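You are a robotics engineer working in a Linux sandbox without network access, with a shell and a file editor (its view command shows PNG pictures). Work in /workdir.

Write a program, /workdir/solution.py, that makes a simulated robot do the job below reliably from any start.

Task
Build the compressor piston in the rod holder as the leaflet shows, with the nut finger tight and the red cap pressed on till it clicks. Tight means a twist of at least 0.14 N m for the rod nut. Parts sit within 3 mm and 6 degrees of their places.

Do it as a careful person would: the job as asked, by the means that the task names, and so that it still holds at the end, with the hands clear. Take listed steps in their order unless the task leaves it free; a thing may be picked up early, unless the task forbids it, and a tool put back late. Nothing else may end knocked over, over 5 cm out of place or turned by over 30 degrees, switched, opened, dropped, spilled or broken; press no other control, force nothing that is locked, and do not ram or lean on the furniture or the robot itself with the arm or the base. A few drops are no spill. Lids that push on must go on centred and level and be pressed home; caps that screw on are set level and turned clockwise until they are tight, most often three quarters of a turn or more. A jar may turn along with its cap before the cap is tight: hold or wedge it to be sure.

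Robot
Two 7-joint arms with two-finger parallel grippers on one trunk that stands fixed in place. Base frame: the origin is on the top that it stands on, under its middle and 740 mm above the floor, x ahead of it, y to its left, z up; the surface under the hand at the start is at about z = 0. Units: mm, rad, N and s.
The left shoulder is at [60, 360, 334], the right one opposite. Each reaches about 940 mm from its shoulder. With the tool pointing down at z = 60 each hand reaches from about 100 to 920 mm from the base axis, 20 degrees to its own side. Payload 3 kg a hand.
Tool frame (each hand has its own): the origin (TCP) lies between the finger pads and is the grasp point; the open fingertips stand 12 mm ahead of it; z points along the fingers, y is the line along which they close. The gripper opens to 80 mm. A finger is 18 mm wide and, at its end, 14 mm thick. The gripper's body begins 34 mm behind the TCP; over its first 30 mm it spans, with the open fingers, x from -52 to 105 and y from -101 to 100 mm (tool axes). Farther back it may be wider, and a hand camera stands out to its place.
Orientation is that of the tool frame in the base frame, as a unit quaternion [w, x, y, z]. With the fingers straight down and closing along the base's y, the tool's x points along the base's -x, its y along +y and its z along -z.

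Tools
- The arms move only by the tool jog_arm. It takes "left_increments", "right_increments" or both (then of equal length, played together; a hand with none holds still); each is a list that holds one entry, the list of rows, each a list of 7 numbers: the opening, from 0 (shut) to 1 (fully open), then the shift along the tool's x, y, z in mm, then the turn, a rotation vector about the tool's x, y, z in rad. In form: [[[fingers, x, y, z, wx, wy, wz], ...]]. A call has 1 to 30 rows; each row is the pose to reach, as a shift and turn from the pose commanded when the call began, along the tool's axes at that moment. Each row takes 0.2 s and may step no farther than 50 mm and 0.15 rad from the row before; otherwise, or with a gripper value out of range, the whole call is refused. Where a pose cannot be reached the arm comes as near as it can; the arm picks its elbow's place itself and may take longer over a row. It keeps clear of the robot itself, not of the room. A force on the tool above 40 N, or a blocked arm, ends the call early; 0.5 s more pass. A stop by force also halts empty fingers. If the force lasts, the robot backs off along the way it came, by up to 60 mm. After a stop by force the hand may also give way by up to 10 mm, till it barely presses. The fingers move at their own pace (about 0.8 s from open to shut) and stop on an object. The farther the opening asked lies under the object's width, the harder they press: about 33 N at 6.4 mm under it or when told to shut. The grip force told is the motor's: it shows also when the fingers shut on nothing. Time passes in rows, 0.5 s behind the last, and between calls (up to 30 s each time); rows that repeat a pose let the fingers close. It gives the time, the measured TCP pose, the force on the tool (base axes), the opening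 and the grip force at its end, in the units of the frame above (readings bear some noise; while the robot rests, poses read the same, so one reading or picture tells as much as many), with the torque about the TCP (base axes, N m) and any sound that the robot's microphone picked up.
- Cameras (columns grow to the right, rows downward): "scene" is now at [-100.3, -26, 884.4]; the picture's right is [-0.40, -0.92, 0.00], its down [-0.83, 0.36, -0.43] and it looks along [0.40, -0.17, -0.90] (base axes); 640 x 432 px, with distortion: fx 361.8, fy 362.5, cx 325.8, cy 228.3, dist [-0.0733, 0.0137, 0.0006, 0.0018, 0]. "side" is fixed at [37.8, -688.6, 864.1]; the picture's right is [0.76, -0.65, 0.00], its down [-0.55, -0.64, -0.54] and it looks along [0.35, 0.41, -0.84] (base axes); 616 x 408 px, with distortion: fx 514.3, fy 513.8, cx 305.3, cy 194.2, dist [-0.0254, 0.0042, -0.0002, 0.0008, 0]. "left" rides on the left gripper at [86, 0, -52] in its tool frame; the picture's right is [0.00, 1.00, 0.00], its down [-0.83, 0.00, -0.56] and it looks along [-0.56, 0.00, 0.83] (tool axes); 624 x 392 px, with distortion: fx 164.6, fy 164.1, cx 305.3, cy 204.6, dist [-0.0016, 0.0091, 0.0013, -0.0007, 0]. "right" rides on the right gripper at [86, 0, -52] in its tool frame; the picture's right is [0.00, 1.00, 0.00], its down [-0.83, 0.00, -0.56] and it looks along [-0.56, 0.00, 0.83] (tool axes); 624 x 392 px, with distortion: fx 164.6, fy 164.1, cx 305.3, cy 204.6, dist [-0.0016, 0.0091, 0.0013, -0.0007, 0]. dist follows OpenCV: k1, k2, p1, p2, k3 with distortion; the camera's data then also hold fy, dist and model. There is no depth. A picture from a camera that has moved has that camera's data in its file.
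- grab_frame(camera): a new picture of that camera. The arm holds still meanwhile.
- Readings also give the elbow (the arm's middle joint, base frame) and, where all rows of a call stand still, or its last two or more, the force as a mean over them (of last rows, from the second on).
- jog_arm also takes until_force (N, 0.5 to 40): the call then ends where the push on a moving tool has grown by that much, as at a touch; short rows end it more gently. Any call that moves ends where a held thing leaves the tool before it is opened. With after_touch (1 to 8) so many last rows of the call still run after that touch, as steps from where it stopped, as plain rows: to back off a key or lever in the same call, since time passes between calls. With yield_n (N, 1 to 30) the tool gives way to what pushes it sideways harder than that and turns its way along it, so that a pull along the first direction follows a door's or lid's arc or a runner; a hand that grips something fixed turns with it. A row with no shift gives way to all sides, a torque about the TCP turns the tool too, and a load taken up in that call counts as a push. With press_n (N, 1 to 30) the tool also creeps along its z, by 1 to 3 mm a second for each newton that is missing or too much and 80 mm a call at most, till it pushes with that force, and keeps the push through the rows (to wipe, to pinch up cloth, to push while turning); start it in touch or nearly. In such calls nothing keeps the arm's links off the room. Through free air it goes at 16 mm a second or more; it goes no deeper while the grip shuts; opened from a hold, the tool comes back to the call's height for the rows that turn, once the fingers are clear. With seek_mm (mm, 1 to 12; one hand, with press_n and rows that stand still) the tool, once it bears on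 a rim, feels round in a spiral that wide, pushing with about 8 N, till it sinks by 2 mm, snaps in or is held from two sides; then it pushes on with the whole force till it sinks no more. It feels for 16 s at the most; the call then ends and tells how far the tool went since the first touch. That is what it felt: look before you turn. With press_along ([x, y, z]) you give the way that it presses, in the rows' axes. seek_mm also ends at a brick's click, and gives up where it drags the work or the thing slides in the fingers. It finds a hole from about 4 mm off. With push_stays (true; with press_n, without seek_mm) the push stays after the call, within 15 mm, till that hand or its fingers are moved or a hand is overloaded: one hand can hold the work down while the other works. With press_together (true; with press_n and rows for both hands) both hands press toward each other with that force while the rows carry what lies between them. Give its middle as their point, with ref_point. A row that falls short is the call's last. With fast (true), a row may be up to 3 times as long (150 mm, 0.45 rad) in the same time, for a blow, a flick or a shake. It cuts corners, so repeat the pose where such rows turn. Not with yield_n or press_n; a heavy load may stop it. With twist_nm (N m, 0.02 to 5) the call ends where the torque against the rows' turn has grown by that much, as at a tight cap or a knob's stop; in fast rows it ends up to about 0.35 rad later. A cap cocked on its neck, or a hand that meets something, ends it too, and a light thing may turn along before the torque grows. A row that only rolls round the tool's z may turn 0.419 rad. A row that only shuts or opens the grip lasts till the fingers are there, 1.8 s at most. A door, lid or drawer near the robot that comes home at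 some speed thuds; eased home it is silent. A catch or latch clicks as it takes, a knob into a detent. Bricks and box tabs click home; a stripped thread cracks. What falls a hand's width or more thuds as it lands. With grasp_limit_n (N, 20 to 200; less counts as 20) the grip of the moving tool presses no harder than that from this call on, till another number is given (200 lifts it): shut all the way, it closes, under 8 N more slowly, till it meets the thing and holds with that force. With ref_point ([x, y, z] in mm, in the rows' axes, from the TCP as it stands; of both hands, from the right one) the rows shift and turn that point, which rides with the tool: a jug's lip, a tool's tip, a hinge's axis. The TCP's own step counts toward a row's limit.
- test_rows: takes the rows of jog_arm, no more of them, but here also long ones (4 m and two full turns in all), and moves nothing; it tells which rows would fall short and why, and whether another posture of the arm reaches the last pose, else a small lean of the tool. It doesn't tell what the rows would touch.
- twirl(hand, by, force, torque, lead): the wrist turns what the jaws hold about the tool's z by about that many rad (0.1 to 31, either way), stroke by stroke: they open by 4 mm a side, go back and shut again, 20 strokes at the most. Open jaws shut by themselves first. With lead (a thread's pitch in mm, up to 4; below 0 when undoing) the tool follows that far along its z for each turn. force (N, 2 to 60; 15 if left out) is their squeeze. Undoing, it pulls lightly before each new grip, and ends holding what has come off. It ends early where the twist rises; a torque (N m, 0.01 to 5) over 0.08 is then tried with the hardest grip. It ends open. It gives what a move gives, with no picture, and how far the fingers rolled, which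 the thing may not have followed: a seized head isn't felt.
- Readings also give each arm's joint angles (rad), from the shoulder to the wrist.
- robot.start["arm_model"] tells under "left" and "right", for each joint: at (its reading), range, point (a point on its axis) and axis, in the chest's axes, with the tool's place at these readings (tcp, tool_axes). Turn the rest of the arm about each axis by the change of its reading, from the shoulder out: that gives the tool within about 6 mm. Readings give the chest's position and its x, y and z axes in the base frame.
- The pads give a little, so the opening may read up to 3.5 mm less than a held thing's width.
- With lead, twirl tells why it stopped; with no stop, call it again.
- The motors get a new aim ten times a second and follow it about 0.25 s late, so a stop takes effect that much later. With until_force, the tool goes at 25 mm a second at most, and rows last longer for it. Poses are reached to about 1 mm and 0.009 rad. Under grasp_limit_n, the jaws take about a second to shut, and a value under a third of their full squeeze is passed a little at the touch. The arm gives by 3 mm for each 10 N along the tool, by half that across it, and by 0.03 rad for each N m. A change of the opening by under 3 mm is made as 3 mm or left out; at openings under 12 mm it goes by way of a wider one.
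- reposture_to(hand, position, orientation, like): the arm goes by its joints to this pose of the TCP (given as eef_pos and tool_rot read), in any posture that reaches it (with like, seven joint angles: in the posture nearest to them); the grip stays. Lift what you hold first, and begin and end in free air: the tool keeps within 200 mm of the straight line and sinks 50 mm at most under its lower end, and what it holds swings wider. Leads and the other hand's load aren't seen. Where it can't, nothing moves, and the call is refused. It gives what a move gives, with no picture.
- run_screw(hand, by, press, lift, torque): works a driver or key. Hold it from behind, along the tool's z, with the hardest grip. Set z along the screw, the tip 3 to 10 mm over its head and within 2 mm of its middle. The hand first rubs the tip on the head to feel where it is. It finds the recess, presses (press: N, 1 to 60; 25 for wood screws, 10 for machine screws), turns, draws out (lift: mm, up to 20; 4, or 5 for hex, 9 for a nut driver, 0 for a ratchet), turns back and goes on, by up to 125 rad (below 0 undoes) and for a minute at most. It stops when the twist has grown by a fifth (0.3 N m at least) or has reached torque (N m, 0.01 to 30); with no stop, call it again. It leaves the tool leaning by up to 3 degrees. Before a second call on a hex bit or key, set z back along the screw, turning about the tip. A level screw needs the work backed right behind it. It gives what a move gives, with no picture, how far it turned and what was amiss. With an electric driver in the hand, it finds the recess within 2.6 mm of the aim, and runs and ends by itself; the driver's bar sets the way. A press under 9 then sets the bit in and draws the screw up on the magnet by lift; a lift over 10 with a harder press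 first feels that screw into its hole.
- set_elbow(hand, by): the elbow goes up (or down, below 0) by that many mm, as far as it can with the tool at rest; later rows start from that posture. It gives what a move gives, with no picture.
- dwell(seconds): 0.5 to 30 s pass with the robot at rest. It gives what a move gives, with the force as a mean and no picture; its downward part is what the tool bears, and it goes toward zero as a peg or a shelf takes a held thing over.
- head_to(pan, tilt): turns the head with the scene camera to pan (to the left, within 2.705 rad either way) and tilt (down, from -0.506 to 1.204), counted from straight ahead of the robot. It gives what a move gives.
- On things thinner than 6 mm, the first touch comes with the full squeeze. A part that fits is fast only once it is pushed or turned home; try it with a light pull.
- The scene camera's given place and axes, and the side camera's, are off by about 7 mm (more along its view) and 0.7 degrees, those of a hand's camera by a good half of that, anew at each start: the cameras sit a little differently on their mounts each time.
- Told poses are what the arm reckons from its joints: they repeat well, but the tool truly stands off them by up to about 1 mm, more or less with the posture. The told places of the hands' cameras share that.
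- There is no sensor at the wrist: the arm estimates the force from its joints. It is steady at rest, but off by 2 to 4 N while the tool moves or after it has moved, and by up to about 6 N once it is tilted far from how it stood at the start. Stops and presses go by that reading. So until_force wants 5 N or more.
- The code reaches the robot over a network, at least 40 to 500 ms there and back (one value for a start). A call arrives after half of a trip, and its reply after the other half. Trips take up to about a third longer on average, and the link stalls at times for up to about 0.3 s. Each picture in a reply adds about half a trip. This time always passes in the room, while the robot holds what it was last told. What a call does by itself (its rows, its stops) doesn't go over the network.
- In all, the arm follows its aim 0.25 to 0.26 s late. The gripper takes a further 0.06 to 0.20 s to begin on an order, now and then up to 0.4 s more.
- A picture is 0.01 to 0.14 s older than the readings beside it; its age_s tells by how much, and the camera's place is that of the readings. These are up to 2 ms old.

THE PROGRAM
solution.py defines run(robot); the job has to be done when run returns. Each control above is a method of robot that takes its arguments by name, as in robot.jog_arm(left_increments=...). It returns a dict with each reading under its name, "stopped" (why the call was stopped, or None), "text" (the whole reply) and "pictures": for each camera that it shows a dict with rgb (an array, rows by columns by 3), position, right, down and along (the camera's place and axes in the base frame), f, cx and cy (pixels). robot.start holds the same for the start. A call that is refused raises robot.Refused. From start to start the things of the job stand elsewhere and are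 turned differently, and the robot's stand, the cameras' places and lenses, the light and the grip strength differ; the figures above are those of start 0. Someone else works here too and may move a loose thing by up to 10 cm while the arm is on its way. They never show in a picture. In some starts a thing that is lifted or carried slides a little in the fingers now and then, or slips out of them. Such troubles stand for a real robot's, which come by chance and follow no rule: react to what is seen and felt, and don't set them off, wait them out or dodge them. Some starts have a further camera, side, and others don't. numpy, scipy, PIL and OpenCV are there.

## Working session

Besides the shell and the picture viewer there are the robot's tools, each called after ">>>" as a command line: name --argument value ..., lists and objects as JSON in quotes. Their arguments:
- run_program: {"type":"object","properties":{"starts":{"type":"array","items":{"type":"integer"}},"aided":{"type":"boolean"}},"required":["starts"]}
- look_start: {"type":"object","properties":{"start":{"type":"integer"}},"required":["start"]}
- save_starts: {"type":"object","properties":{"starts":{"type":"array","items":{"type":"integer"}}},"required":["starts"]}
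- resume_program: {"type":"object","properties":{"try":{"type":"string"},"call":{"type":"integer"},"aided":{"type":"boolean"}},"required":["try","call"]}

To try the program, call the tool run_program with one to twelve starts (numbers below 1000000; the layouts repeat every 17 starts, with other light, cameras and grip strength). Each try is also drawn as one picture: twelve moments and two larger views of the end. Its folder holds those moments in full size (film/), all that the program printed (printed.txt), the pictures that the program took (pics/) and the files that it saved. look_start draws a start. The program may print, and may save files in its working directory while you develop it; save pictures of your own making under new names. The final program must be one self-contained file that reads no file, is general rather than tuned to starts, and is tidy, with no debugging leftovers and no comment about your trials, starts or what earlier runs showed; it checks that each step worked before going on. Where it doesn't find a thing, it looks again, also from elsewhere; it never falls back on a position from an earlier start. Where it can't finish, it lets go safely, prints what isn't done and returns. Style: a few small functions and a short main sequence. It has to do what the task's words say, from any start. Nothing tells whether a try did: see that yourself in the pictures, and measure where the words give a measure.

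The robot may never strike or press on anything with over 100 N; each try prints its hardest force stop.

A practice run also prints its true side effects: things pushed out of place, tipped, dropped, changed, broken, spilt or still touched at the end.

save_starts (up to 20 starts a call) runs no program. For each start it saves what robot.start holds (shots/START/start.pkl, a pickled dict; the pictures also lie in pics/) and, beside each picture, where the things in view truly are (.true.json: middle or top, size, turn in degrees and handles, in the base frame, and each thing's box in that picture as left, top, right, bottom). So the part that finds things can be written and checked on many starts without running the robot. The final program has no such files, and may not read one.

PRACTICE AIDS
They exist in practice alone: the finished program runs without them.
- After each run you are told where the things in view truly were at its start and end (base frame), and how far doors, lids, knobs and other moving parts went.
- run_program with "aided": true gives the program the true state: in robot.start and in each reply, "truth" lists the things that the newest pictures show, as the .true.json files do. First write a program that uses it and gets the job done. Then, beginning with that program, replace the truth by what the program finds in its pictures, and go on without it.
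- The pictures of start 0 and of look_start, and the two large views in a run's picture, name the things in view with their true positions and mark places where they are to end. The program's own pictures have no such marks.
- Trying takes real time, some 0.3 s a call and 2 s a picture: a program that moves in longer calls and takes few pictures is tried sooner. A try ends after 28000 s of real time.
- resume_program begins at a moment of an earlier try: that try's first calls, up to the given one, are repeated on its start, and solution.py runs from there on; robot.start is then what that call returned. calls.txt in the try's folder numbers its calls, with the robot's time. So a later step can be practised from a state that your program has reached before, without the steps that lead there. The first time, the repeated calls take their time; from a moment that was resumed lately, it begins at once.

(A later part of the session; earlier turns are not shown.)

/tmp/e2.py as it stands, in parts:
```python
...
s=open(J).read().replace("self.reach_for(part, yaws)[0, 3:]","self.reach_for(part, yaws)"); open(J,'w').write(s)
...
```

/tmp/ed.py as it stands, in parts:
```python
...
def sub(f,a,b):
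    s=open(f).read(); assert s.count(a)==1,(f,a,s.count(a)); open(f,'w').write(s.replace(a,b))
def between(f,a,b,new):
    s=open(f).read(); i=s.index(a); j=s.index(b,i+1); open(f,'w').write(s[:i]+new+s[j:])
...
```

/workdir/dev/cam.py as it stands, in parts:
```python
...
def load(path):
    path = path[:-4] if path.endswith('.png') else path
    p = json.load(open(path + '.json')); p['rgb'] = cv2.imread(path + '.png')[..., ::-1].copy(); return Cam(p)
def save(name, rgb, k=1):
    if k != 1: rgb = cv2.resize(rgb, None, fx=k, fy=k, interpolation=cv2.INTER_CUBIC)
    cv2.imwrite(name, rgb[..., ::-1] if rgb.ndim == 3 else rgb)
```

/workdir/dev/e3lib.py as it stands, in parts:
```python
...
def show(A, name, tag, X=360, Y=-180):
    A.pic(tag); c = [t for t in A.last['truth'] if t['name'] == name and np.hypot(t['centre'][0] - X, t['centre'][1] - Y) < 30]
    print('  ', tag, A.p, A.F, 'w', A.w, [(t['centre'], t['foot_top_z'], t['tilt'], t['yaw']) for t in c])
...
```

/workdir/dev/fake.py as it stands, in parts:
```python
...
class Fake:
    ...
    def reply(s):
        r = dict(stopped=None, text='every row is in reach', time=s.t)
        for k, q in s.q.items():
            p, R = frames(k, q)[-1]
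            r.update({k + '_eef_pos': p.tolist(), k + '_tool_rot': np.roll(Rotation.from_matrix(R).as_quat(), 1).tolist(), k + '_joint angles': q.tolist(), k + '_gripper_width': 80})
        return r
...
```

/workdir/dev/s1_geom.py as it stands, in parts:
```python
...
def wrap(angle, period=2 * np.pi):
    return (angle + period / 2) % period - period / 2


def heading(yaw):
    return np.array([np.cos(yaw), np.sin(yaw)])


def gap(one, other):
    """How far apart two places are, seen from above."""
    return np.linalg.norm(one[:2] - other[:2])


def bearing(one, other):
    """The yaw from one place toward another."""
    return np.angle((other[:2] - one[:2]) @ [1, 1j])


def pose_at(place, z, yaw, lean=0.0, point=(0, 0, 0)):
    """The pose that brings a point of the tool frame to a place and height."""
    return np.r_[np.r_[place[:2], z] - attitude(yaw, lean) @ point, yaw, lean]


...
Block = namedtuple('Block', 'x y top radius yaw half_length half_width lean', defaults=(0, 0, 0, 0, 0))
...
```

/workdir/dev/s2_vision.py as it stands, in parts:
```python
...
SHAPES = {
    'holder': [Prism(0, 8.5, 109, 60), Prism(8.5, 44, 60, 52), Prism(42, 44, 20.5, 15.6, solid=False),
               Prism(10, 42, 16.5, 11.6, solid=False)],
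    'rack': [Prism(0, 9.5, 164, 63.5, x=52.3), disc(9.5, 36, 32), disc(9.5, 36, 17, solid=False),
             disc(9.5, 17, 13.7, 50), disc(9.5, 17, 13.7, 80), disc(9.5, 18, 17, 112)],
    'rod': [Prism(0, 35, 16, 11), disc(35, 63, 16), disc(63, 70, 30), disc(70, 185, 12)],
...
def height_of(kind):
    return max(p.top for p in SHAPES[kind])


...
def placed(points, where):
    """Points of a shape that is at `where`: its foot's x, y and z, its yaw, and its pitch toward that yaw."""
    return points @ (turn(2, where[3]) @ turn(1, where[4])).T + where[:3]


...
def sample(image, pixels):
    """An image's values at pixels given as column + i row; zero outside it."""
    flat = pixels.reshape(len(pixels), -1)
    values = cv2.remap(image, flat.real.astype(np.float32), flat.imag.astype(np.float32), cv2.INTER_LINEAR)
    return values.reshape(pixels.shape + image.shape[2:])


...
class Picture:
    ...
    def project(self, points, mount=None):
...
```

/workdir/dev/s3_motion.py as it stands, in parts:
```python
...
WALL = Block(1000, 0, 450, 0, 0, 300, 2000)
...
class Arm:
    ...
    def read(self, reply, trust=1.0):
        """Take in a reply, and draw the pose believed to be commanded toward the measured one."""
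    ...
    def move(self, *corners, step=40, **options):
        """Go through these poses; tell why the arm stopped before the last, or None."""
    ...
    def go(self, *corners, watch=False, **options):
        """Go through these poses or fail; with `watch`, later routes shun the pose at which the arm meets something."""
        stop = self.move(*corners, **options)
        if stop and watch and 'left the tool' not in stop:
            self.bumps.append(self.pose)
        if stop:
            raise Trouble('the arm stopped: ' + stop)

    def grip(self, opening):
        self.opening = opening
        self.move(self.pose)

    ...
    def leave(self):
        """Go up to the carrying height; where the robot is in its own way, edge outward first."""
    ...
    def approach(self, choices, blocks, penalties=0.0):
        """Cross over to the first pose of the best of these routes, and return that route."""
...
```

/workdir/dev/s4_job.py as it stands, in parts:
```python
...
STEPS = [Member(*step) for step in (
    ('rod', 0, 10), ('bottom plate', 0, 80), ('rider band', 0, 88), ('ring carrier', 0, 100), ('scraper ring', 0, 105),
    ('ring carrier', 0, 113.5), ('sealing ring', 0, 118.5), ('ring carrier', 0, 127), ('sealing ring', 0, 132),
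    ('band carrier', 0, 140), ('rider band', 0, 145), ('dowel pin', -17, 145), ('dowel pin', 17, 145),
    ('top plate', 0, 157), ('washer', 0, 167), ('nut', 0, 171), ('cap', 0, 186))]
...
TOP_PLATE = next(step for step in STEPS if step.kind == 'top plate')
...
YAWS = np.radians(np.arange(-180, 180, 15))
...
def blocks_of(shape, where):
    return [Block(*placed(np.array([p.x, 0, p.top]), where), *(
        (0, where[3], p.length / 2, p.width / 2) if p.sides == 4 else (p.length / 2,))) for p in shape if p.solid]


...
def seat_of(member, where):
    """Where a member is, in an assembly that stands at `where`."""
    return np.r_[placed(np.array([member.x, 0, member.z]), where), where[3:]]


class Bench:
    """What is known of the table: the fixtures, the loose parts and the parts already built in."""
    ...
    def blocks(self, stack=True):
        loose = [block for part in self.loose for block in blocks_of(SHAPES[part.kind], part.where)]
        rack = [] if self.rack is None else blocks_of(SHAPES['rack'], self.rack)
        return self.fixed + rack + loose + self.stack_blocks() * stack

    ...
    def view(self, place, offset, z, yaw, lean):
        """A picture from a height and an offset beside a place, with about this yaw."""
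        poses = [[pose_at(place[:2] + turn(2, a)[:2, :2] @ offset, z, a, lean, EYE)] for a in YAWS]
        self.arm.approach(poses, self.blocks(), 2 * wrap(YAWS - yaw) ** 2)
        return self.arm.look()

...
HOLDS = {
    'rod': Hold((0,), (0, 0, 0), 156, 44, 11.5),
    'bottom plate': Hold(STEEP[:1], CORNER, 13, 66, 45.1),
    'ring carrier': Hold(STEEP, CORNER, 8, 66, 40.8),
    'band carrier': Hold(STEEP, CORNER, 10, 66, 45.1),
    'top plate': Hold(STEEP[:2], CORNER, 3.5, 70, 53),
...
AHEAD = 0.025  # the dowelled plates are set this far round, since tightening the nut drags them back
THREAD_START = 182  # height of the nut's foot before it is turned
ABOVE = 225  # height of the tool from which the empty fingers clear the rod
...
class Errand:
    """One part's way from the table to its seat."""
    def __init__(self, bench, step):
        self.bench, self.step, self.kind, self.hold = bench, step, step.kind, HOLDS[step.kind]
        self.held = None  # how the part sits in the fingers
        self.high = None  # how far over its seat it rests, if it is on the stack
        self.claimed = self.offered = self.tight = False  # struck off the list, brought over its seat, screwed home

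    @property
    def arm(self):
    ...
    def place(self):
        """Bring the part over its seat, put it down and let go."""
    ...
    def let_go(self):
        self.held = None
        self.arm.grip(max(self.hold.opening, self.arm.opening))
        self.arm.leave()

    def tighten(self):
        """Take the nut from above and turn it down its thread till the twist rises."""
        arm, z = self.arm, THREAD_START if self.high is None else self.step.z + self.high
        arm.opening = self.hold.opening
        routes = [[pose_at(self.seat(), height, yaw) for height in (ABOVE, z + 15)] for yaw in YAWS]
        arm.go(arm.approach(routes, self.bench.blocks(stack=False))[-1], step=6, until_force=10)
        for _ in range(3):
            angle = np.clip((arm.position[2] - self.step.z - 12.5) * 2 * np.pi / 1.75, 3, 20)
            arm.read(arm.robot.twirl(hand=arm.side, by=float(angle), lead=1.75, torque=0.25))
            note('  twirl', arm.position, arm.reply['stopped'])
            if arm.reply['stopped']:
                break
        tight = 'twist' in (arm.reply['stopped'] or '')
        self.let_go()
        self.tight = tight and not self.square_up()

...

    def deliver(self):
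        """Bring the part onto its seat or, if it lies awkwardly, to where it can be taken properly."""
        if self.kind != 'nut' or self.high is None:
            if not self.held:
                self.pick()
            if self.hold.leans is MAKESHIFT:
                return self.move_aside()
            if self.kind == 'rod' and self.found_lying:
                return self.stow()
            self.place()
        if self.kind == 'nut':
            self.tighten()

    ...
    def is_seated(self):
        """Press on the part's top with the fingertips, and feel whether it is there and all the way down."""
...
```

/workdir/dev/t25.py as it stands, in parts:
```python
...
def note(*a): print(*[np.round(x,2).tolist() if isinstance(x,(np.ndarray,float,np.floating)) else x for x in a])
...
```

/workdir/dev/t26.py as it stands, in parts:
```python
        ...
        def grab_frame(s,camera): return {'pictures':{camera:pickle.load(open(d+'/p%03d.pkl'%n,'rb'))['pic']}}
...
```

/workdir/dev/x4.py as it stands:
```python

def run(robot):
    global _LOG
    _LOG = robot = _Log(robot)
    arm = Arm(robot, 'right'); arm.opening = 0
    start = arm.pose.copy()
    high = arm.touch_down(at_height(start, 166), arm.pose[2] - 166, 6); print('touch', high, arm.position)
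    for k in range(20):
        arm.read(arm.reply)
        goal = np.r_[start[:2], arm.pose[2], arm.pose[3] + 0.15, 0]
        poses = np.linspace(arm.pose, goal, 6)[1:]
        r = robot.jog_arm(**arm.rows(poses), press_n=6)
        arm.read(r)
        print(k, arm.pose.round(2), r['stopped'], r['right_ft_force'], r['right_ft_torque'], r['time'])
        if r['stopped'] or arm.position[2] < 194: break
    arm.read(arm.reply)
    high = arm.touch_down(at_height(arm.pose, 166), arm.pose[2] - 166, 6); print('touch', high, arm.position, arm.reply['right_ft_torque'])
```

```bash
cd /workdir; grep -n "square\|PIC\|twirl" runs/068_start1019/log.txt | cut -c1-220; cat > dev/t28.py <<'E'
import sys, pickle, re, numpy as np
from PIL import Image
exec(''.join(open('/workdir/dev/%s.py'%n).read() for n in ('s1_geom','s2_vision','s3_motion','s4_job')))
d='/workdir/runs/068_start1019'
ims=[]
for n in (6,34,59,84):
    D=pickle.load(open(d+'/p%03d.pkl'%n,'rb'))
    print(n,D['p'],[ (t['name'],t.get('middle'),t.get('turn')) for t in (D['truth'] or []) if 'top' in t['name'] or 'holder' in t['name']] )
    P=Picture(D['pic'],np.zeros(6))
    c=P.project(np.array([360,220 if D['p'][1]>0 else -180,167.]))
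    x,y=int(c.real),int(c.imag)
    im=cv2.resize(D['pic']['rgb'][y-50:y+50,x-50:x+50],None,fx=6,fy=6,interpolation=cv2.INTER_CUBIC)
    ims.append(im)
Image.fromarray(np.r_[np.concatenate(ims[:2],1),np.concatenate(ims[2:],1)]).save('/workdir/v/sq.png')
E
dev/py dev/t28.py
```

```text
3:3 PIC tr
4:5 jog_arm l square_up/view/approach/go t 1082.6 p [298.5, 159.9, 208.1] w 36.4 F [0.7, -1.0, 2.1] q [0.61, -0.55, 0.11, 2.96, 0.09, 0.73, -1.72]   
5:6 PIC square_up/view/look
6:  square -5.17 [-3.04, -1.37, 0.0, -0.09, 0.0] 0.36
7:7 jog_arm l square_up/approach/leave t 1084.1 p [299.2, 159.9, 254.9] w 70.5 F [0.2, -1.7, 3.5] q [0.61, -0.66, 0.09, 2.9, 0.08, 0.91, -1.72]   
12:13 jog_arm l square_up/approach/go t 1086.3 p [359.7, 220.7, 225.8] w 70.5 F [0.6, -1.9, 1.6] q [0.43, -0.52, 0.0, 2.89, 0.0, 0.77, -1.66]   
13:14 jog_arm l square_up/go t 1089.2 p [360.4, 220.5, 171.8] w 70.5 F [1.2, -1.9, 3.4] q [0.43, -0.35, 0.0, 2.93, 0.0, 0.56, -1.66] {'until_force': 10}  
14:15 jog_arm l square_up/grip t 1090.6 p [360.3, 220.5, 171.8] w 53.1 F [1.2, -1.6, 3.4] q [0.43, -0.35, 0.0, 2.93, 0.0, 0.56, -1.66]   
15:16 jog_arm l square_up t 1093.0 p [359.7, 220.0, 171.6] w 53.1 F [1.4, -2.2, 2.3] q [0.42, -0.35, 0.03, 2.93, 0.01, 0.56, -1.56] {'twist_nm': 1.0}  
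16:17 jog_arm l square_up/grip t 1093.9 p [359.8, 220.0, 171.6] w 70.0 F [1.6, -2.2, 2.4] q [0.41, -0.35, 0.03, 2.93, 0.01, 0.56, -1.55]   
17:18 jog_arm l square_up/leave t 1095.3 p [359.7, 221.0, 254.9] w 70.0 F [3.0, -1.8, 1.9] q [0.39, -0.59, 0.04, 2.85, 0.03, 0.88, -1.57]   
18:19 PIC tr
27:29 twirl l deliver/tighten t 1145.9 p [361.0, 220.3, 186.1] w 33.6 F [0.9, -1.0, 0.1] q [-0.13, -0.48, 0.66, 2.9, 0.46, 0.69, 0.3] {'by': 10.05, 'lead': 1.75, 'torque': 0.25} fingers rolled: 1.431 | strokes: 5 | stopp
28:  twirl [361.0, 220.3, 186.1] the twist at the wrist rose to the torque asked for
31:33 jog_arm l deliver/tighten/square_up/view/approach/go t 1151.0 p [442.8, 242.2, 208.8] w 36.6 F [0.6, -2.2, 0.6] q [-0.27, -0.28, 0.6, 2.69, 0.24, 0.7, 0.38]   
32:34 PIC deliver/tighten/square_up/view/look
33:  square -4.97 [4.65, -0.86, 0.0, 3.05, 0.0] 0.44
34:35 jog_arm l deliver/tighten/square_up/approach/leave t 1152.5 p [442.9, 242.8, 255.4] w 69.6 F [1.3, -2.0, 1.6] q [-0.27, -0.4, 0.58, 2.64, 0.28, 0.86, 0.34]   
35:37 jog_arm l deliver/tighten/square_up/approach/go t 1157.5 p [359.6, 220.3, 225.2] w 69.6 F [0.9, -0.6, 2.9] q [-0.44, -0.82, 0.97, 2.83, 0.79, 1.01, 1.69]   
36:38 jog_arm l deliver/tighten/square_up/go t 1160.4 p [360.8, 220.2, 171.0] w 69.6 F [1.7, -3.8, 3.0] q [-0.51, -0.65, 1.12, 2.87, 0.87, 0.8, 1.67] {'until_force': 10}  
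37:39 jog_arm l deliver/tighten/square_up/grip t 1161.9 p [360.6, 220.2, 171.0] w 53.1 F [0.5, -3.0, 3.3] q [-0.51, -0.64, 1.12, 2.87, 0.86, 0.8, 1.66]   
38:40 jog_arm l deliver/tighten/square_up t 1165.0 p [359.8, 219.9, 171.3] w 53.1 F [0.7, 0.7, 1.7] q [-0.53, -0.68, 1.14, 2.87, 0.89, 0.82, 1.75] {'twist_nm': 1.0}  
39:41 jog_arm l deliver/tighten/square_up/grip t 1166.0 p [359.8, 220.0, 172.0] w 70.0 F [0.4, -0.1, 1.5] q [-0.53, -0.68, 1.14, 2.87, 0.89, 0.83, 1.76]   
40:42 jog_arm l deliver/tighten/square_up/leave t 1167.3 p [360.1, 220.6, 255.2] w 70.0 F [2.6, -2.5, 1.7] q [-0.44, -0.88, 0.9, 2.79, 0.74, 1.12, 1.8]   
41:43 PIC tr
51:54 twirl l deliver/tighten t 1202.7 p [359.8, 220.3, 186.9] w 33.9 F [3.0, -1.9, 0.8] q [-0.33, -0.58, 0.9, 2.88, 0.66, 0.76, 1.25] {'by': 11.13, 'lead': 1.75, 'torque': 0.25} fingers rolled: 1.152 | strokes: 2 | stop
52:  twirl [359.8, 220.3, 186.9] the twist at the wrist rose to the torque asked for
55:58 jog_arm l deliver/tighten/square_up/view/approach/go t 1207.5 p [403.6, 294.6, 207.8] w 36.9 F [3.8, -2.6, 2.8] q [-0.43, -0.5, 0.69, 2.83, 0.46, 0.76, 0.9]   
56:59 PIC deliver/tighten/square_up/view/look
57:  square -4.94 [3.65, 2.3, 0.0, -0.09, 0.0] 0.41
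58:60 jog_arm l deliver/tighten/square_up/approach/leave t 1209.0 p [403.2, 294.9, 255.3] w 69.9 F [2.0, -2.1, 1.6] q [-0.41, -0.62, 0.62, 2.78, 0.44, 0.93, 0.9]   
59:62 jog_arm l deliver/tighten/square_up/approach/go t 1212.8 p [360.1, 220.9, 224.9] w 69.9 F [0.9, -3.6, 0.9] q [-0.47, -0.83, 0.99, 2.83, 0.8, 1.03, 1.67]   
60:63 jog_arm l deliver/tighten/square_up/go t 1215.7 p [360.4, 220.6, 171.6] w 69.9 F [3.3, -2.3, 3.0] q [-0.53, -0.67, 1.14, 2.87, 0.88, 0.82, 1.65] {'until_force': 10}  
61:64 jog_arm l deliver/tighten/square_up/grip t 1217.4 p [360.1, 220.5, 171.6] w 53.1 F [2.8, -2.7, 2.8] q [-0.53, -0.67, 1.14, 2.87, 0.89, 0.82, 1.65]   
62:65 jog_arm l deliver/tighten/square_up t 1219.7 p [359.7, 220.1, 171.3] w 53.1 F [1.9, -1.2, 3.7] q [-0.54, -0.69, 1.16, 2.86, 0.9, 0.83, 1.75] {'twist_nm': 1.0}  
63:66 jog_arm l deliver/tighten/square_up/grip t 1220.7 p [359.7, 220.1, 171.2] w 70.0 F [2.2, -1.2, 3.4] q [-0.54, -0.69, 1.16, 2.86, 0.9, 0.83, 1.75]   
64:67 jog_arm l deliver/tighten/square_up/leave t 1222.0 p [359.9, 221.2, 255.5] w 70.0 F [1.5, -1.5, 2.2] q [-0.47, -0.9, 0.92, 2.79, 0.76, 1.14, 1.78]   
65:68 PIC tr
75:79 twirl l deliver/tighten t 1258.2 p [360.0, 220.0, 186.6] w 33.8 F [-0.6, -1.1, 2.0] q [-0.33, -0.58, 0.9, 2.88, 0.67, 0.76, 1.26] {'by': 10.05, 'lead': 1.75, 'torque': 0.25} fingers rolled: 1.152 | strokes: 2 | sto
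76:  twirl [360.0, 220.0, 186.6] the twist at the wrist rose to the torque asked for
79:83 jog_arm l deliver/tighten/square_up/view/approach/go t 1262.5 p [403.0, 294.8, 208.0] w 36.8 F [1.3, -3.2, 2.8] q [-0.43, -0.5, 0.69, 2.83, 0.46, 0.76, 0.9]   
80:84 PIC deliver/tighten/square_up/view/look
81:  square -3.75 [3.88, 2.46, 0.0, -0.07, 0.0] 0.4
82:85 jog_arm l deliver/tighten/square_up/approach/leave t 1264.0 p [403.0, 294.8, 255.5] w 69.8 F [1.0, -0.9, 1.5] q [-0.41, -0.62, 0.62, 2.78, 0.44, 0.94, 0.9]   
83:87 jog_arm l deliver/tighten/square_up/approach/go t 1267.8 p [359.6, 220.7, 225.3] w 69.8 F [0.8, -3.6, 1.1] q [-0.47, -0.83, 0.99, 2.83, 0.8, 1.03, 1.67]   
84:88 jog_arm l deliver/tighten/square_up/go t 1270.7 p [360.7, 220.2, 171.9] w 69.8 F [0.3, -3.7, 4.1] q [-0.53, -0.67, 1.14, 2.86, 0.89, 0.82, 1.65] {'until_force': 10}  
85:89 jog_arm l deliver/tighten/square_up/grip t 1272.1 p [360.5, 220.1, 171.8] w 53.1 F [0.5, -3.4, 3.8] q [-0.53, -0.67, 1.14, 2.86, 0.89, 0.82, 1.65]   
86:90 jog_arm l deliver/tighten/square_up t 1274.5 p [360.0, 220.3, 171.8] w 53.1 F [0.4, -1.6, 6.4] q [-0.54, -0.69, 1.15, 2.87, 0.9, 0.83, 1.73] {'twist_nm': 1.0}  
87:91 jog_arm l deliver/tighten/square_up/grip t 1275.4 p [359.6, 220.4, 170.8] w 70.0 F [1.8, -1.0, 2.9] q [-0.54, -0.69, 1.16, 2.87, 0.9, 0.83, 1.73]   
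88:92 jog_arm l deliver/tighten/square_up/leave t 1276.8 p [359.2, 220.7, 255.1] w 70.0 F [1.3, -2.2, 2.6] q [-0.46, -0.9, 0.92, 2.79, 0.76, 1.14, 1.77]   
89:93 PIC tr
6 [298.5 159.9 208.1] [('top plate', None, None)]
34 [442.8 242.2 208.8] [('top plate', None, None)]
59 [403.6 294.6 207.8] [('top plate', None, None)]
84 [403.  294.8 208. ] [('top plate', None, None)]
```

View /workdir/v/sq.png

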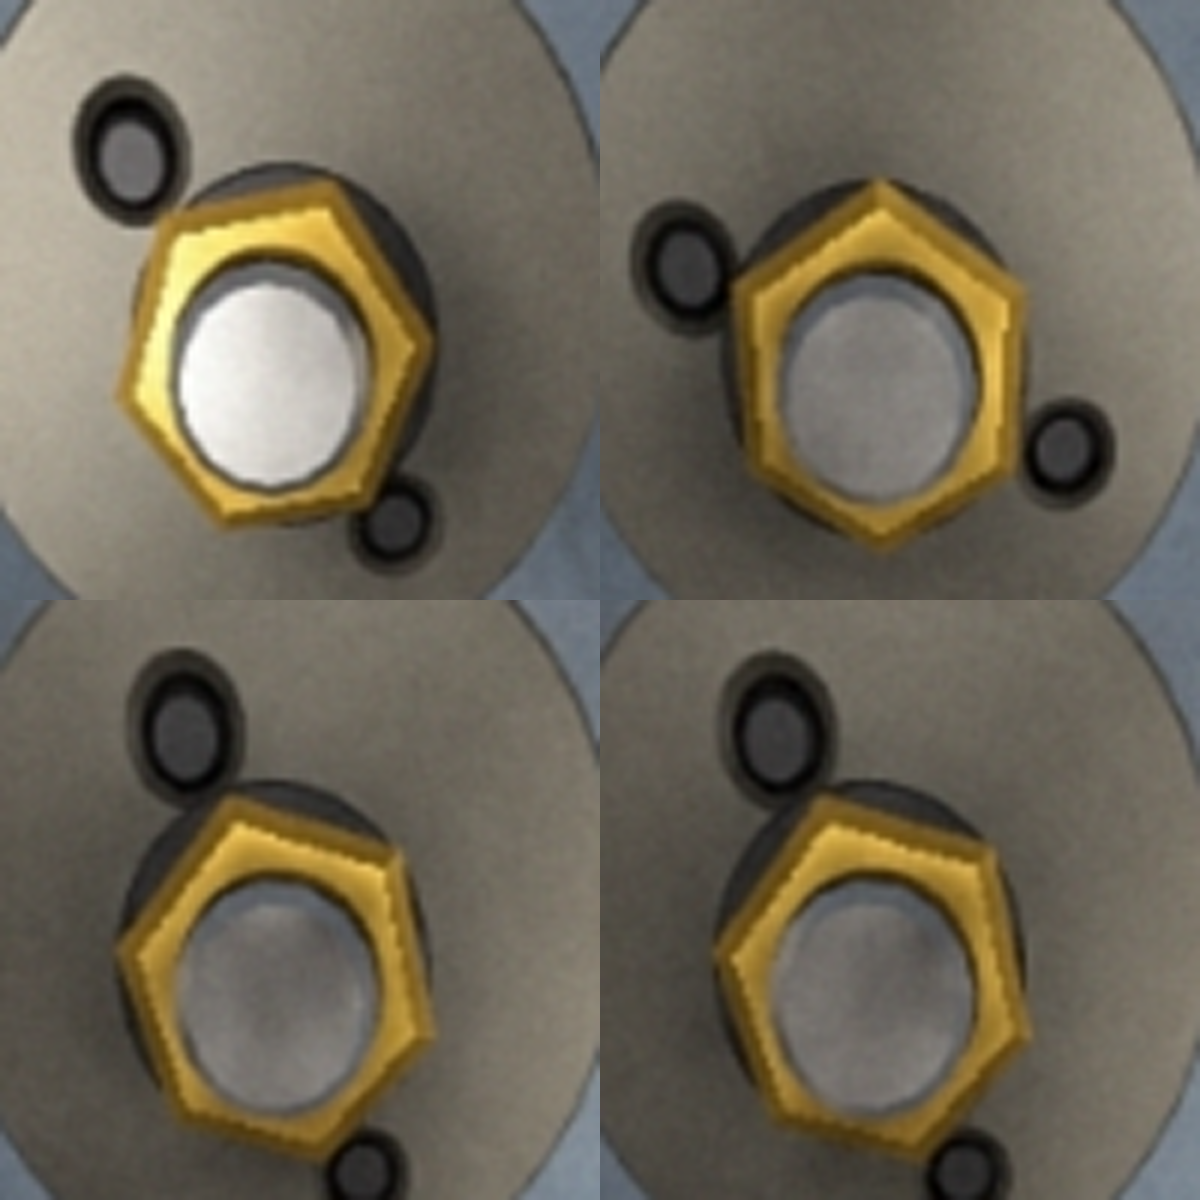

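```bash
cd /workdir; cat > dev/t28.py <<'E'
import sys, pickle, re, numpy as np
from PIL import Image
exec(''.join(open('/workdir/dev/%s.py'%n).read() for n in ('s1_geom','s2_vision','s3_motion','s4_job')))
def dowel_holes(picture, where):
    circle = np.c_[heading(np.arange(24) * np.pi / 12).T, np.zeros(24)]
    shifts = np.pad(np.mgrid[-8:8:0.2, -8:8:0.2].reshape(2, -1).T, ((0, 0), (0, 1)))
    holes = []
    for x in (-17, 17):
        places = placed(np.array([x, 0, 10]), where) + shifts
        inner, outer = (sample(picture.colours, picture.project(places[:, None] + r * circle))[..., 0] for r in (3, 5.2))
        s=np.clip(outer-inner,0,0.8).mean(1); s=(outer-inner).mean(1)
        holes.append((places[s.argmax()], s.max()))
    return holes
d='/workdir/runs/068_start1019'
for n in (6,34,59,84):
    D=pickle.load(open(d+'/p%03d.pkl'%n,'rb'))
    print(n,[t for t in D['truth'] if 'top' in t['name']])
    P=Picture(D['pic'],np.zeros(6))
    h=dowel_holes(P,np.array([360,220,157,-np.pi/2,0]))
    print(h, np.degrees(bearing(h[0][0],h[1][0])), gap(h[0][0],h[1][0]))
E
dev/py dev/t28.py; cat runs/068_start1019/printed.txt | head -40
```

```text
6 [{'name': 'top plate', 'centre': [360.0, 220.0, 162.0], 'size': [54.0, 54.0, 10.0], 'yaw': -96.0, 'tilt': 0, 'foot_top_z': [157.0, 167.0]}]
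[(array([357.4, 235.4, 167. ]), np.float32(1.630127)), (array([354.4, 203.2, 167. ]), np.float32(0.97616214))] -95.32275070776825 32.33944959333726
34 [{'name': 'top plate', 'centre': [360.0, 220.0, 162.0], 'size': [54.0, 54.0, 10.0], 'yaw': -98.0, 'tilt': 0, 'foot_top_z': [157.0, 167.0]}]
[(array([366.4, 235.6, 167. ]), np.float32(1.3223526)), (array([362.2, 203.6, 167. ]), np.float32(1.2633451))] -97.47733030666078 32.274448097527554
59 [{'name': 'top plate', 'centre': [360.0, 220.0, 162.0], 'size': [54.0, 54.0, 10.0], 'yaw': -96.0, 'tilt': 0, 'foot_top_z': [157.0, 167.0]}]
[(array([365.4, 239.2, 167. ]), np.float32(1.1354795)), (array([362.4, 207. , 167. ]), np.float32(1.2826048))] -95.32275070776825 32.33944959333723
84 [{'name': 'top plate', 'centre': [360.0, 220.0, 162.0], 'size': [54.0, 54.0, 10.0], 'yaw': -95.0, 'tilt': 0, 'foot_top_z': [157.0, 167.0]}]
[(array([365.2, 239.4, 167. ]), np.float32(1.1533451)), (array([362.8, 207. , 167. ]), np.float32(1.287085))] -94.2363947990588 32.488767289634126
before [('piston rod', -89.0), ('band carrier', -96.0), ('top plate', -96.0), ('rod washer', -166.0), ('rod nut', -6.0)]
True
squared [('piston rod', -88.0), ('band carrier', -91.0), ('top plate', -92.0), ('rod washer', -162.0), ('rod nut', -2.0)]
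tightened False [('piston rod', -88.0), ('band carrier', -91.0), ('top plate', -91.0), ('rod washer', -162.0), ('rod nut', -9.0)]
tightened False [('piston rod', -88.0), ('band carrier', -90.0), ('top plate', -90.0), ('rod washer', -161.0), ('rod nut', -9.0)]
tightened False [('piston rod', -88.0), ('band carrier', -90.0), ('top plate', -90.0), ('rod washer', -161.0), ('rod nut', -9.0)]
robot time 1276.8 calls 93 cpu 4
```

```bash
cd /workdir; cat > /tmp/a.py <<'E'
import pickle,glob
d='/workdir/runs/068_start1019'
for f in sorted(glob.glob(d+'/p0*.pkl')):
    D=pickle.load(open(f,'rb'))
    print(f[-8:],D['who'][-30:],[(t['name'],t['yaw']) for t in D['truth'] if t['name'] in ('piston rod','top plate','band carrier','rod washer','rod nut','bottom plate')])
E
python /tmp/a.py; cat dev/t27.py; ls runs/065_start1019; cat runs/065_start1019/printed.txt; sed -n 495,512p runs/065_start1019/calls.txt | cut -c1-250; grep -n twirl runs/068_start1019/log.txt | cut -c150-600
```

```text
p003.pkl tr [('piston rod', -89.0), ('bottom plate', -102.0), ('band carrier', -96.0), ('top plate', -96.0), ('rod washer', -166.0), ('rod nut', -6.0)]
p006.pkl square_up/view/look [('piston rod', -89.0), ('bottom plate', -102.0), ('band carrier', -96.0), ('top plate', -96.0), ('rod washer', -166.0), ('rod nut', -6.0)]
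p019.pkl tr [('piston rod', -88.0), ('bottom plate', -100.0), ('band carrier', -91.0), ('top plate', -92.0), ('rod washer', -162.0), ('rod nut', -2.0)]
p034.pkl er/tighten/square_up/view/look [('piston rod', -92.0), ('bottom plate', -105.0), ('band carrier', -98.0), ('top plate', -98.0), ('rod washer', -169.0), ('rod nut', -16.0)]
p043.pkl tr [('piston rod', -88.0), ('bottom plate', -100.0), ('band carrier', -91.0), ('top plate', -91.0), ('rod washer', -162.0), ('rod nut', -9.0)]
p059.pkl er/tighten/square_up/view/look [('piston rod', -92.0), ('bottom plate', -105.0), ('band carrier', -96.0), ('top plate', -96.0), ('rod washer', -167.0), ('rod nut', -14.0)]
p068.pkl tr [('piston rod', -88.0), ('bottom plate', -100.0), ('band carrier', -90.0), ('top plate', -90.0), ('rod washer', -161.0), ('rod nut', -9.0)]
p084.pkl er/tighten/square_up/view/look [('piston rod', -92.0), ('bottom plate', -105.0), ('band carrier', -95.0), ('top plate', -95.0), ('rod washer', -166.0), ('rod nut', -14.0)]
p093.pkl tr [('piston rod', -88.0), ('bottom plate', -100.0), ('band carrier', -90.0), ('top plate', -90.0), ('rod washer', -161.0), ('rod nut', -9.0)]
import glob,re,pickle,numpy as np
w=lambda a:(a+90+90)%180-90
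rows=[]
for d in sorted(glob.glob('/workdir/runs/0[3-5]*')):
    try: L=open(d+'/log.txt').read()
    except: continue
    if 'STEP cap' not in L or 'STEP rod' not in L: continue
    out=[]
    def at(step,names,which=-1):
        i=L.index('STEP '+step); j=L.find('STEP',i+5); seg=L[i:j if j>0 else None]
        ns=re.findall(r'^(\d+) PIC .*aim',seg,re.M)
        if not ns: return [np.nan]*len(names)
        T=pickle.load(open(d+'/p%03d.pkl'%int(ns[which]),'rb'))['truth'] or []
        return [next((w(t['yaw']) for t in T if t['name']==n),np.nan) for n in names]
    r=at('dowel pin -17',['band carrier'])+at('top plate',['band carrier'])+at('washer',['band carrier','top plate'])+at('nut',['band carrier','top plate'])+at('cap',['band carrier','top plate','piston rod'])
    tw=re.findall(r'^  twirl (\[.*?\])',L,re.M); al=re.findall(r'^  align (\S+)',L,re.M)
    print(d[14:],r,'align',al,[eval(t)[2] for t in tw]); rows.append(r)
R=np.array(rows); print(np.nanmean(R,0).round(1), np.nanstd(R,0).round(1))
print('drag', np.sort(R[:,7]-R[:,5]))
calls.txt
film
film.png
pics
printed.txt
solution.py
ring carrier: it is not where it was
The piston is built.
495 989.7 s test_rows
496 989.8 s test_rows
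497 989.9 s test_rows
498 993.6 s jog_arm
499 997.4 s jog_arm
500 1000.5 s jog_arm
501 1002.4 s jog_arm
502 1003.5 s jog_arm
503 1003.8 s test_rows
504 1007.6 s jog_arm
505 1011.3 s jog_arm
506 1013.6 s jog_arm
507 1078.0 s twirl
508 1078.9 s jog_arm
509 1080.1 s jog_arm
510 1080.2 s test_rows
511 1083.4 s jog_arm
512 1086.6 s jog_arm
lead': 1.75, 'torque': 0.25} fingers rolled: 1.431 | strokes: 5 | stopped: the twist at the wrist rose to the torque asked for STOP the twist at the wrist rose to the torque asked for

'lead': 1.75, 'torque': 0.25} fingers rolled: 1.152 | strokes: 2 | stopped: the twist at the wrist rose to the torque asked for STOP the twist at the wrist rose to the torque asked for

 'lead': 1.75, 'torque': 0.25} fingers rolled: 1.152 | strokes: 2 | stopped: the twist at the wrist rose to the torque asked for STOP the twist at the wrist rose to the torque asked for
```

```bash
cd /workdir; tail -32 runs/068_start1019/solution.py; cat /tmp/ed.py; ls dev/x4.py; diff dev/old/v44/s4_job.py dev/s4_job.py; for f in s1_geom s2_vision s3_motion; do diff dev/old/v44/$f.py dev/$f.py; done
```

```text
                print(s.n, 'PIC', who, file=s.f, flush=True)
            elif 'time' in r and side + '_eef_pos' in r:
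                s.last = r
                known = ('time', 'left_', 'right_', 'chest', 'head', 'left joints', 'right joints', 'stops so', 'stopped in')
                rest = [l for l in r['text'].split('\n') if not l.startswith(known)]
                print(s.n, name, side[0], who, 't', r['time'], 'p', r[side + '_eef_pos'], 'w', r[side + '_gripper_width'], 'F', r[side + '_ft_force'],
                      'q', np.round(r[side + '_joint angles'], 2).tolist(), extra or '', ' | '.join(rest), '' if not r.get('stopped') or 'as much as was asked' in r['stopped'] else 'STOP ' + r['stopped'][:110], file=s.f, flush=True)
            elif 'every row is in reach' not in r['text']: print(s.n, name, extra, r['text'][:300], file=s.f, flush=True)
            return r
        return call
_run = run
def note(*a):
    print(*[np.round(x, 2).tolist() if isinstance(x, (np.ndarray, float, np.floating)) else x for x in a], file=_LOG.f, flush=True)
def run(robot):
    global _LOG
    _LOG = _Log(robot); t = _time.process_time()
    _run(_LOG)
    print('robot time', _LOG.last['time'], 'calls', _LOG.n, 'cpu', round(_time.process_time() - t))

def _run(robot):
    arms = [Arm(robot, 'left'), Arm(robot, 'right')]; b = Bench(arms, 220); b.arm = arm = arms[0]
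    b.stack = arm.holder = np.array([360, 220.5, 0, -np.pi / 2, 0]); b.built = STEPS[:15]
    b.fixed = [WALL, Block(590, -30, 270, 0, -np.pi/2, 215, 105, 0.46)] + blocks_of(SHAPES['holder'], b.stack)
    e = Errand(b, STEPS[15]); e.offered = True; arm.opening = 36
    def tr(tag):
        T = robot.grab_frame(camera='left').get('truth') or []
        print(tag, [(t['name'], t['yaw']) for t in T if t['name'] in ('piston rod','top plate','rod washer','rod nut','band carrier')])
    e.let_go(); tr('before')
    print(e.square_up()); tr('squared')
    for k in range(3):
        if e.is_seated(): break
        e.deliver(); tr('tightened %s' % e.tight)
import re
def sub(f,a,b):
    s=open(f).read(); assert s.count(a)==1,(f,a,s.count(a)); open(f,'w').write(s.replace(a,b))
def between(f,a,b,new):
    s=open(f).read(); i=s.index(a); j=s.index(b,i+1); open(f,'w').write(s[:i]+new+s[j:])
M='/workdir/dev/s3_motion.py'; J='/workdir/dev/s4_job.py'; V='/workdir/dev/s2_vision.py'; G='/workdir/dev/s1_geom.py'; S='/workdir/dev/shim.py'
dev/x4.py
10a11
> TOP_PLATE = next(step for step in STEPS if step.kind == 'top plate')
551c552
<         self.tight = 'twist' in (arm.reply['stopped'] or '')
---
>         tight = 'twist' in (arm.reply['stopped'] or '')
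552a554,571
>         self.tight = tight and not self.square_up()
> 
>     def square_up(self):
>         """If tightening has dragged the dowelled plates round, turn them back; tell whether that was needed."""
>         arm, bench, seat = self.arm, self.bench, seat_of(TOP_PLATE, self.arm.holder)
>         found = locate([bench.view(seat, (0, 0), 260, arm.pose[3], 0)], TOP_PLATE.kind, seat, 8)
>         error = wrap(found.where[3] - seat[3], np.pi)
>         note('  square', np.degrees(error), found.where - seat, found.share)
>         if found.share < 0.25 or abs(error) < 0.06:
>             return False
>         arm.opening = opening = HOLDS[TOP_PLATE.kind].opening
>         routes = [[pose_at(seat, z, yaw) for z in (ABOVE, seat[2] + 14.5)] for yaw in YAWS]
>         arm.go(arm.approach(routes, bench.blocks(stack=False))[-1], step=6, until_force=10)
>         arm.grip(0)
>         arm.move(*np.linspace(arm.pose, arm.pose + [0, 0, 0, AHEAD - error, 0], 9)[1:], twist_nm=1.0)
>         arm.grip(opening)
>         arm.leave()
>         return True
```

```bash
cd /workdir; cat > /tmp/e.py <<'E'
exec(open('/tmp/ed.py').read())
between(J, "    def tighten(self):", "    def deliver(self):", '''    def straddle(self, z, opening):
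        """Bring the open fingers straight down round the rod."""
        self.arm.opening = opening
        routes = [[pose_at(self.seat(), height, yaw) for height in (ABOVE, z)] for yaw in YAWS]
        self.arm.go(self.arm.approach(routes, self.bench.blocks(stack=False))[-1], step=6, until_force=10)

    def tighten(self):
        """Take the nut from above and turn it down its thread till the twist rises."""
        arm, z = self.arm, THREAD_START if self.high is None else self.step.z + self.high
        self.straddle(z + 15, self.hold.opening)
        for _ in range(3):
            angle = np.clip((arm.position[2] - self.step.z - 12.5) * 2 * np.pi / 1.75, 3, 20)
            arm.read(arm.robot.twirl(hand=arm.side, by=float(angle), lead=1.75, torque=0.25))
            note('  twirl', arm.position, arm.reply['stopped'])
            if arm.reply['stopped']:
                break
        self.tight = 'twist' in (arm.reply['stopped'] or '')
        self.let_go()
        if self.tight and self.slackened < 2 and abs(self.skew()) > 0.07:
            self.square_up()

    def skew(self):
        """How far the dowelled plates are turned from their place."""
        seat = seat_of(TOP_PLATE, self.arm.holder)
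        return dowel_skew(self.bench.view(seat, (0, 0), 260, self.arm.pose[3], 0), seat)

    def square_up(self):
        """Slacken the nut, and turn back the plates that it has dragged round."""
        arm, opening = self.arm, HOLDS[TOP_PLATE.kind].opening
        self.tight, self.slackened = False, self.slackened + 1
        self.straddle(self.step.z + 15, self.hold.opening)
        arm.read(arm.robot.twirl(hand=arm.side, by=-1.0, force=40))
        self.let_go()
        twist = 2 * AHEAD - self.skew()
        self.straddle(TOP_PLATE.z + 14.5, opening)
        arm.grip(0)
        arm.move(*np.linspace(arm.pose, arm.pose + [0, 0, 0, twist, 0], 9)[1:], twist_nm=1.0)
        arm.grip(opening)
        arm.leave()

''')
sub(J, "        self.claimed = self.offered = self.tight = False  # struck off the list, brought over its seat, screwed home\n",
 "        self.claimed = self.offered = self.tight = False  # struck off the list, brought over its seat, screwed home\n        self.slackened = 0  # how often the nut has been undone again\n")
s=open(V).read().rstrip('\n')+'''


def dowel_skew(picture, seat):
    """By how much the top plate's two dowel holes are turned from those of its seat; zero if they do not show."""
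    circle = np.c_[heading(np.arange(24) * np.pi / 12).T, np.zeros(24)]
    shifts, holes = np.pad(np.mgrid[-7:7:0.2, -7:7:0.2].reshape(2, -1).T, ((0, 0), (0, 1))), []
    for x in (-17, 17):
        places = placed(np.array([x, 0, height_of('top plate')]), seat) + shifts
        dark, light = (sample(picture.colours, picture.project(places[:, None] + r * circle))[..., 0].mean(1) for r in (3, 5.2))
        holes.append(places[(light - dark).argmax()])
    note('  skew', np.degrees(wrap(bearing(*holes) - seat[3])), gap(*holes), (light - dark).max())
    return wrap(bearing(*holes) - seat[3]) * (abs(gap(*holes) - 34) < 3)


'''
open(V,'w').write(s)
E
python /tmp/e.py; tail -c 300 dev/old/v44/s2_vision.py | cat -A | tail -4; cat > dev/x5.py <<'E'

def _run(robot):
    arms = [Arm(robot, 'left'), Arm(robot, 'right')]; b = Bench(arms, 220); b.arm = arm = arms[0]
    b.stack = arm.holder = np.array([360, 220.5, 0, -np.pi / 2, 0]); b.built = STEPS[:15]
    b.fixed = [WALL, Block(590, -30, 270, 0, -np.pi/2, 215, 105, 0.46)] + blocks_of(SHAPES['holder'], b.stack)
    e = Errand(b, STEPS[15]); e.offered = True; arm.opening = 36
    def tr(tag):
        T = robot.grab_frame(camera='left').get('truth') or []
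        print(tag, [(t['name'], t['yaw'], t['centre'][2]) for t in T if t['name'] in ('piston rod','top plate','rod washer','rod nut','band carrier')])
    _sk = e.skew
    def sk():
        v = _sk(); tr('skew %.1f' % np.degrees(v)); return v
    e.skew = sk
    e.let_go(); e.skew()
    e.square_up(); tr('squared')
    for k in range(4):
        if e.is_seated(): break
        e.deliver(); tr('tightened %s' % e.tight)
    e.skew()
E
dev/mk x5
```

```text
    holes = np.max(holes + [np.zeros(18)], 0)$
    return holes.max() > 0.16, np.mean(lights or [1]), np.r_[place, 0, angles[holes.argmax()], 0]$
$
$
1494 solution.py
```

>>> resume_program --try "065_start1019" --call 507 --aided true

```text
start 1019: the program ran to its end; ended at 1294 s after 89 calls; force stops 0; side effects: none; picture: runs/069_start1019/film.png
truly, at the start (base frame, mm): piston rod middle [513.0, 340.0, 103.0], turned -99.0 degrees; bottom plate middle [368.0, 343.0, 10.0], turned -70.0 degrees; rider band middle [145.0, -30.0, 6.0], turned -65.0 degrees; ring carrier middle [226.0, 244.0, 7.0], turned -105.0 degrees; scraper ring middle [389.0, 12.0, 4.0], turned -97.0 degrees; ring carrier middle [276.0, 393.0, 7.0], turned -121.0 degrees; sealing ring middle [263.0, 97.0, 4.0], turned -61.0 degrees; sealing ring middle [176.0, 92.0, 4.0], turned -85.0 degrees; band carrier middle [405.0, 427.0, 9.0], turned -97.0 degrees; rider band middle [337.0, -96.0, 6.0], turned -107.0 degrees; dowel pin middle [505.0, 290.0, 21.0], turned -99.0 degrees; dowel pin middle [501.0, 261.0, 21.0], turned -99.0 degrees; top plate middle [330.0, 538.0, 5.0], turned -80.0 degrees; rod washer middle [495.0, 229.0, 20.0], turned -99.0 degrees; rod nut middle [305.0, 167.0, 6.0], turned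 -79.0 degrees; thread cap middle [363.0, 97.0, 7.0], turned -82.0 degrees
truly, at the end (base frame, mm): piston rod middle [360.0, 220.0, 103.0], turned -92.0 degrees; bottom plate middle [360.0, 220.0, 90.0], turned -105.0 degrees; rider band middle [360.0, 220.0, 151.0], turned -41.0 degrees; ring carrier middle [360.0, 220.0, 107.0], turned -37.0 degrees; scraper ring middle [360.0, 220.0, 109.0], turned -9.0 degrees; ring carrier middle [360.0, 220.0, 120.0], turned -176.0 degrees; sealing ring middle [360.0, 220.0, 122.0], turned -33.0 degrees; ring carrier middle [360.0, 220.0, 133.0], turned -144.0 degrees; sealing ring middle [360.0, 220.0, 136.0], turned -40.0 degrees; band carrier middle [360.0, 220.0, 149.0], turned -96.0 degrees; rider band middle [360.0, 220.0, 94.0], turned -48.0 degrees; dowel pin middle [358.0, 204.0, 155.0], turned 122.0 degrees; dowel pin middle [362.0, 236.0, 155.0], turned -85.0 degrees; top plate middle [360.0, 220.0, 162.0], turned -96.0 degrees; rod washer middle [360.0, 219.0, 169.0], turned -167.0 degrees; rod nut middle [360.0, 220.0, 177.0], turned -12.0 degrees
skew -5.4 [('piston rod', -89.0, 103.0), ('band carrier', -96.0, 149.0), ('top plate', -96.0, 162.0), ('rod washer', -166.0, 169.0), ('rod nut', -6.0, 177.0)]
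skew -6.8 [('piston rod', -91.0, 103.0), ('band carrier', -97.0, 149.0), ('top plate', -97.0, 162.0), ('rod washer', -167.0, 169.0), ('rod nut', 0.0, 177.0)]
squared [('piston rod', -88.0, 103.0), ('band carrier', -91.0, 149.0), ('top plate', -91.0, 162.0), ('rod washer', -161.0, 169.0), ('rod nut', 6.0, 177.0)]
skew -4.9 [('piston rod', -91.0, 103.0), ('band carrier', -95.0, 149.0), ('top plate', -95.0, 162.0), ('rod washer', -166.0, 169.0), ('rod nut', -5.0, 177.0)]
skew -4.6 [('piston rod', -90.0, 103.0), ('band carrier', -95.0, 149.0), ('top plate', -95.0, 162.0), ('rod washer', -166.0, 169.0), ('rod nut', -5.0, 177.0)]
tightened False [('piston rod', -88.0, 103.0), ('band carrier', -90.0, 149.0), ('top plate', -90.0, 162.0), ('rod washer', -161.0, 169.0), ('rod nut', 0.0, 177.0)]
tightened True [('piston rod', -92.0, 103.0), ('band carrier', -96.0, 149.0), ('top plate', -96.0, 162.0), ('rod washer', -168.0, 169.0), ('rod nut', -12.0, 177.0)]
skew -6.7 [('piston rod', -92.0, 103.0), ('band carrier', -96.0, 149.0), ('top plate', -96.0, 162.0), ('rod washer', -167.0, 169.0), ('rod nut', -12.0, 177.0)]
robot time 1293.3 calls 89 cpu 3
```

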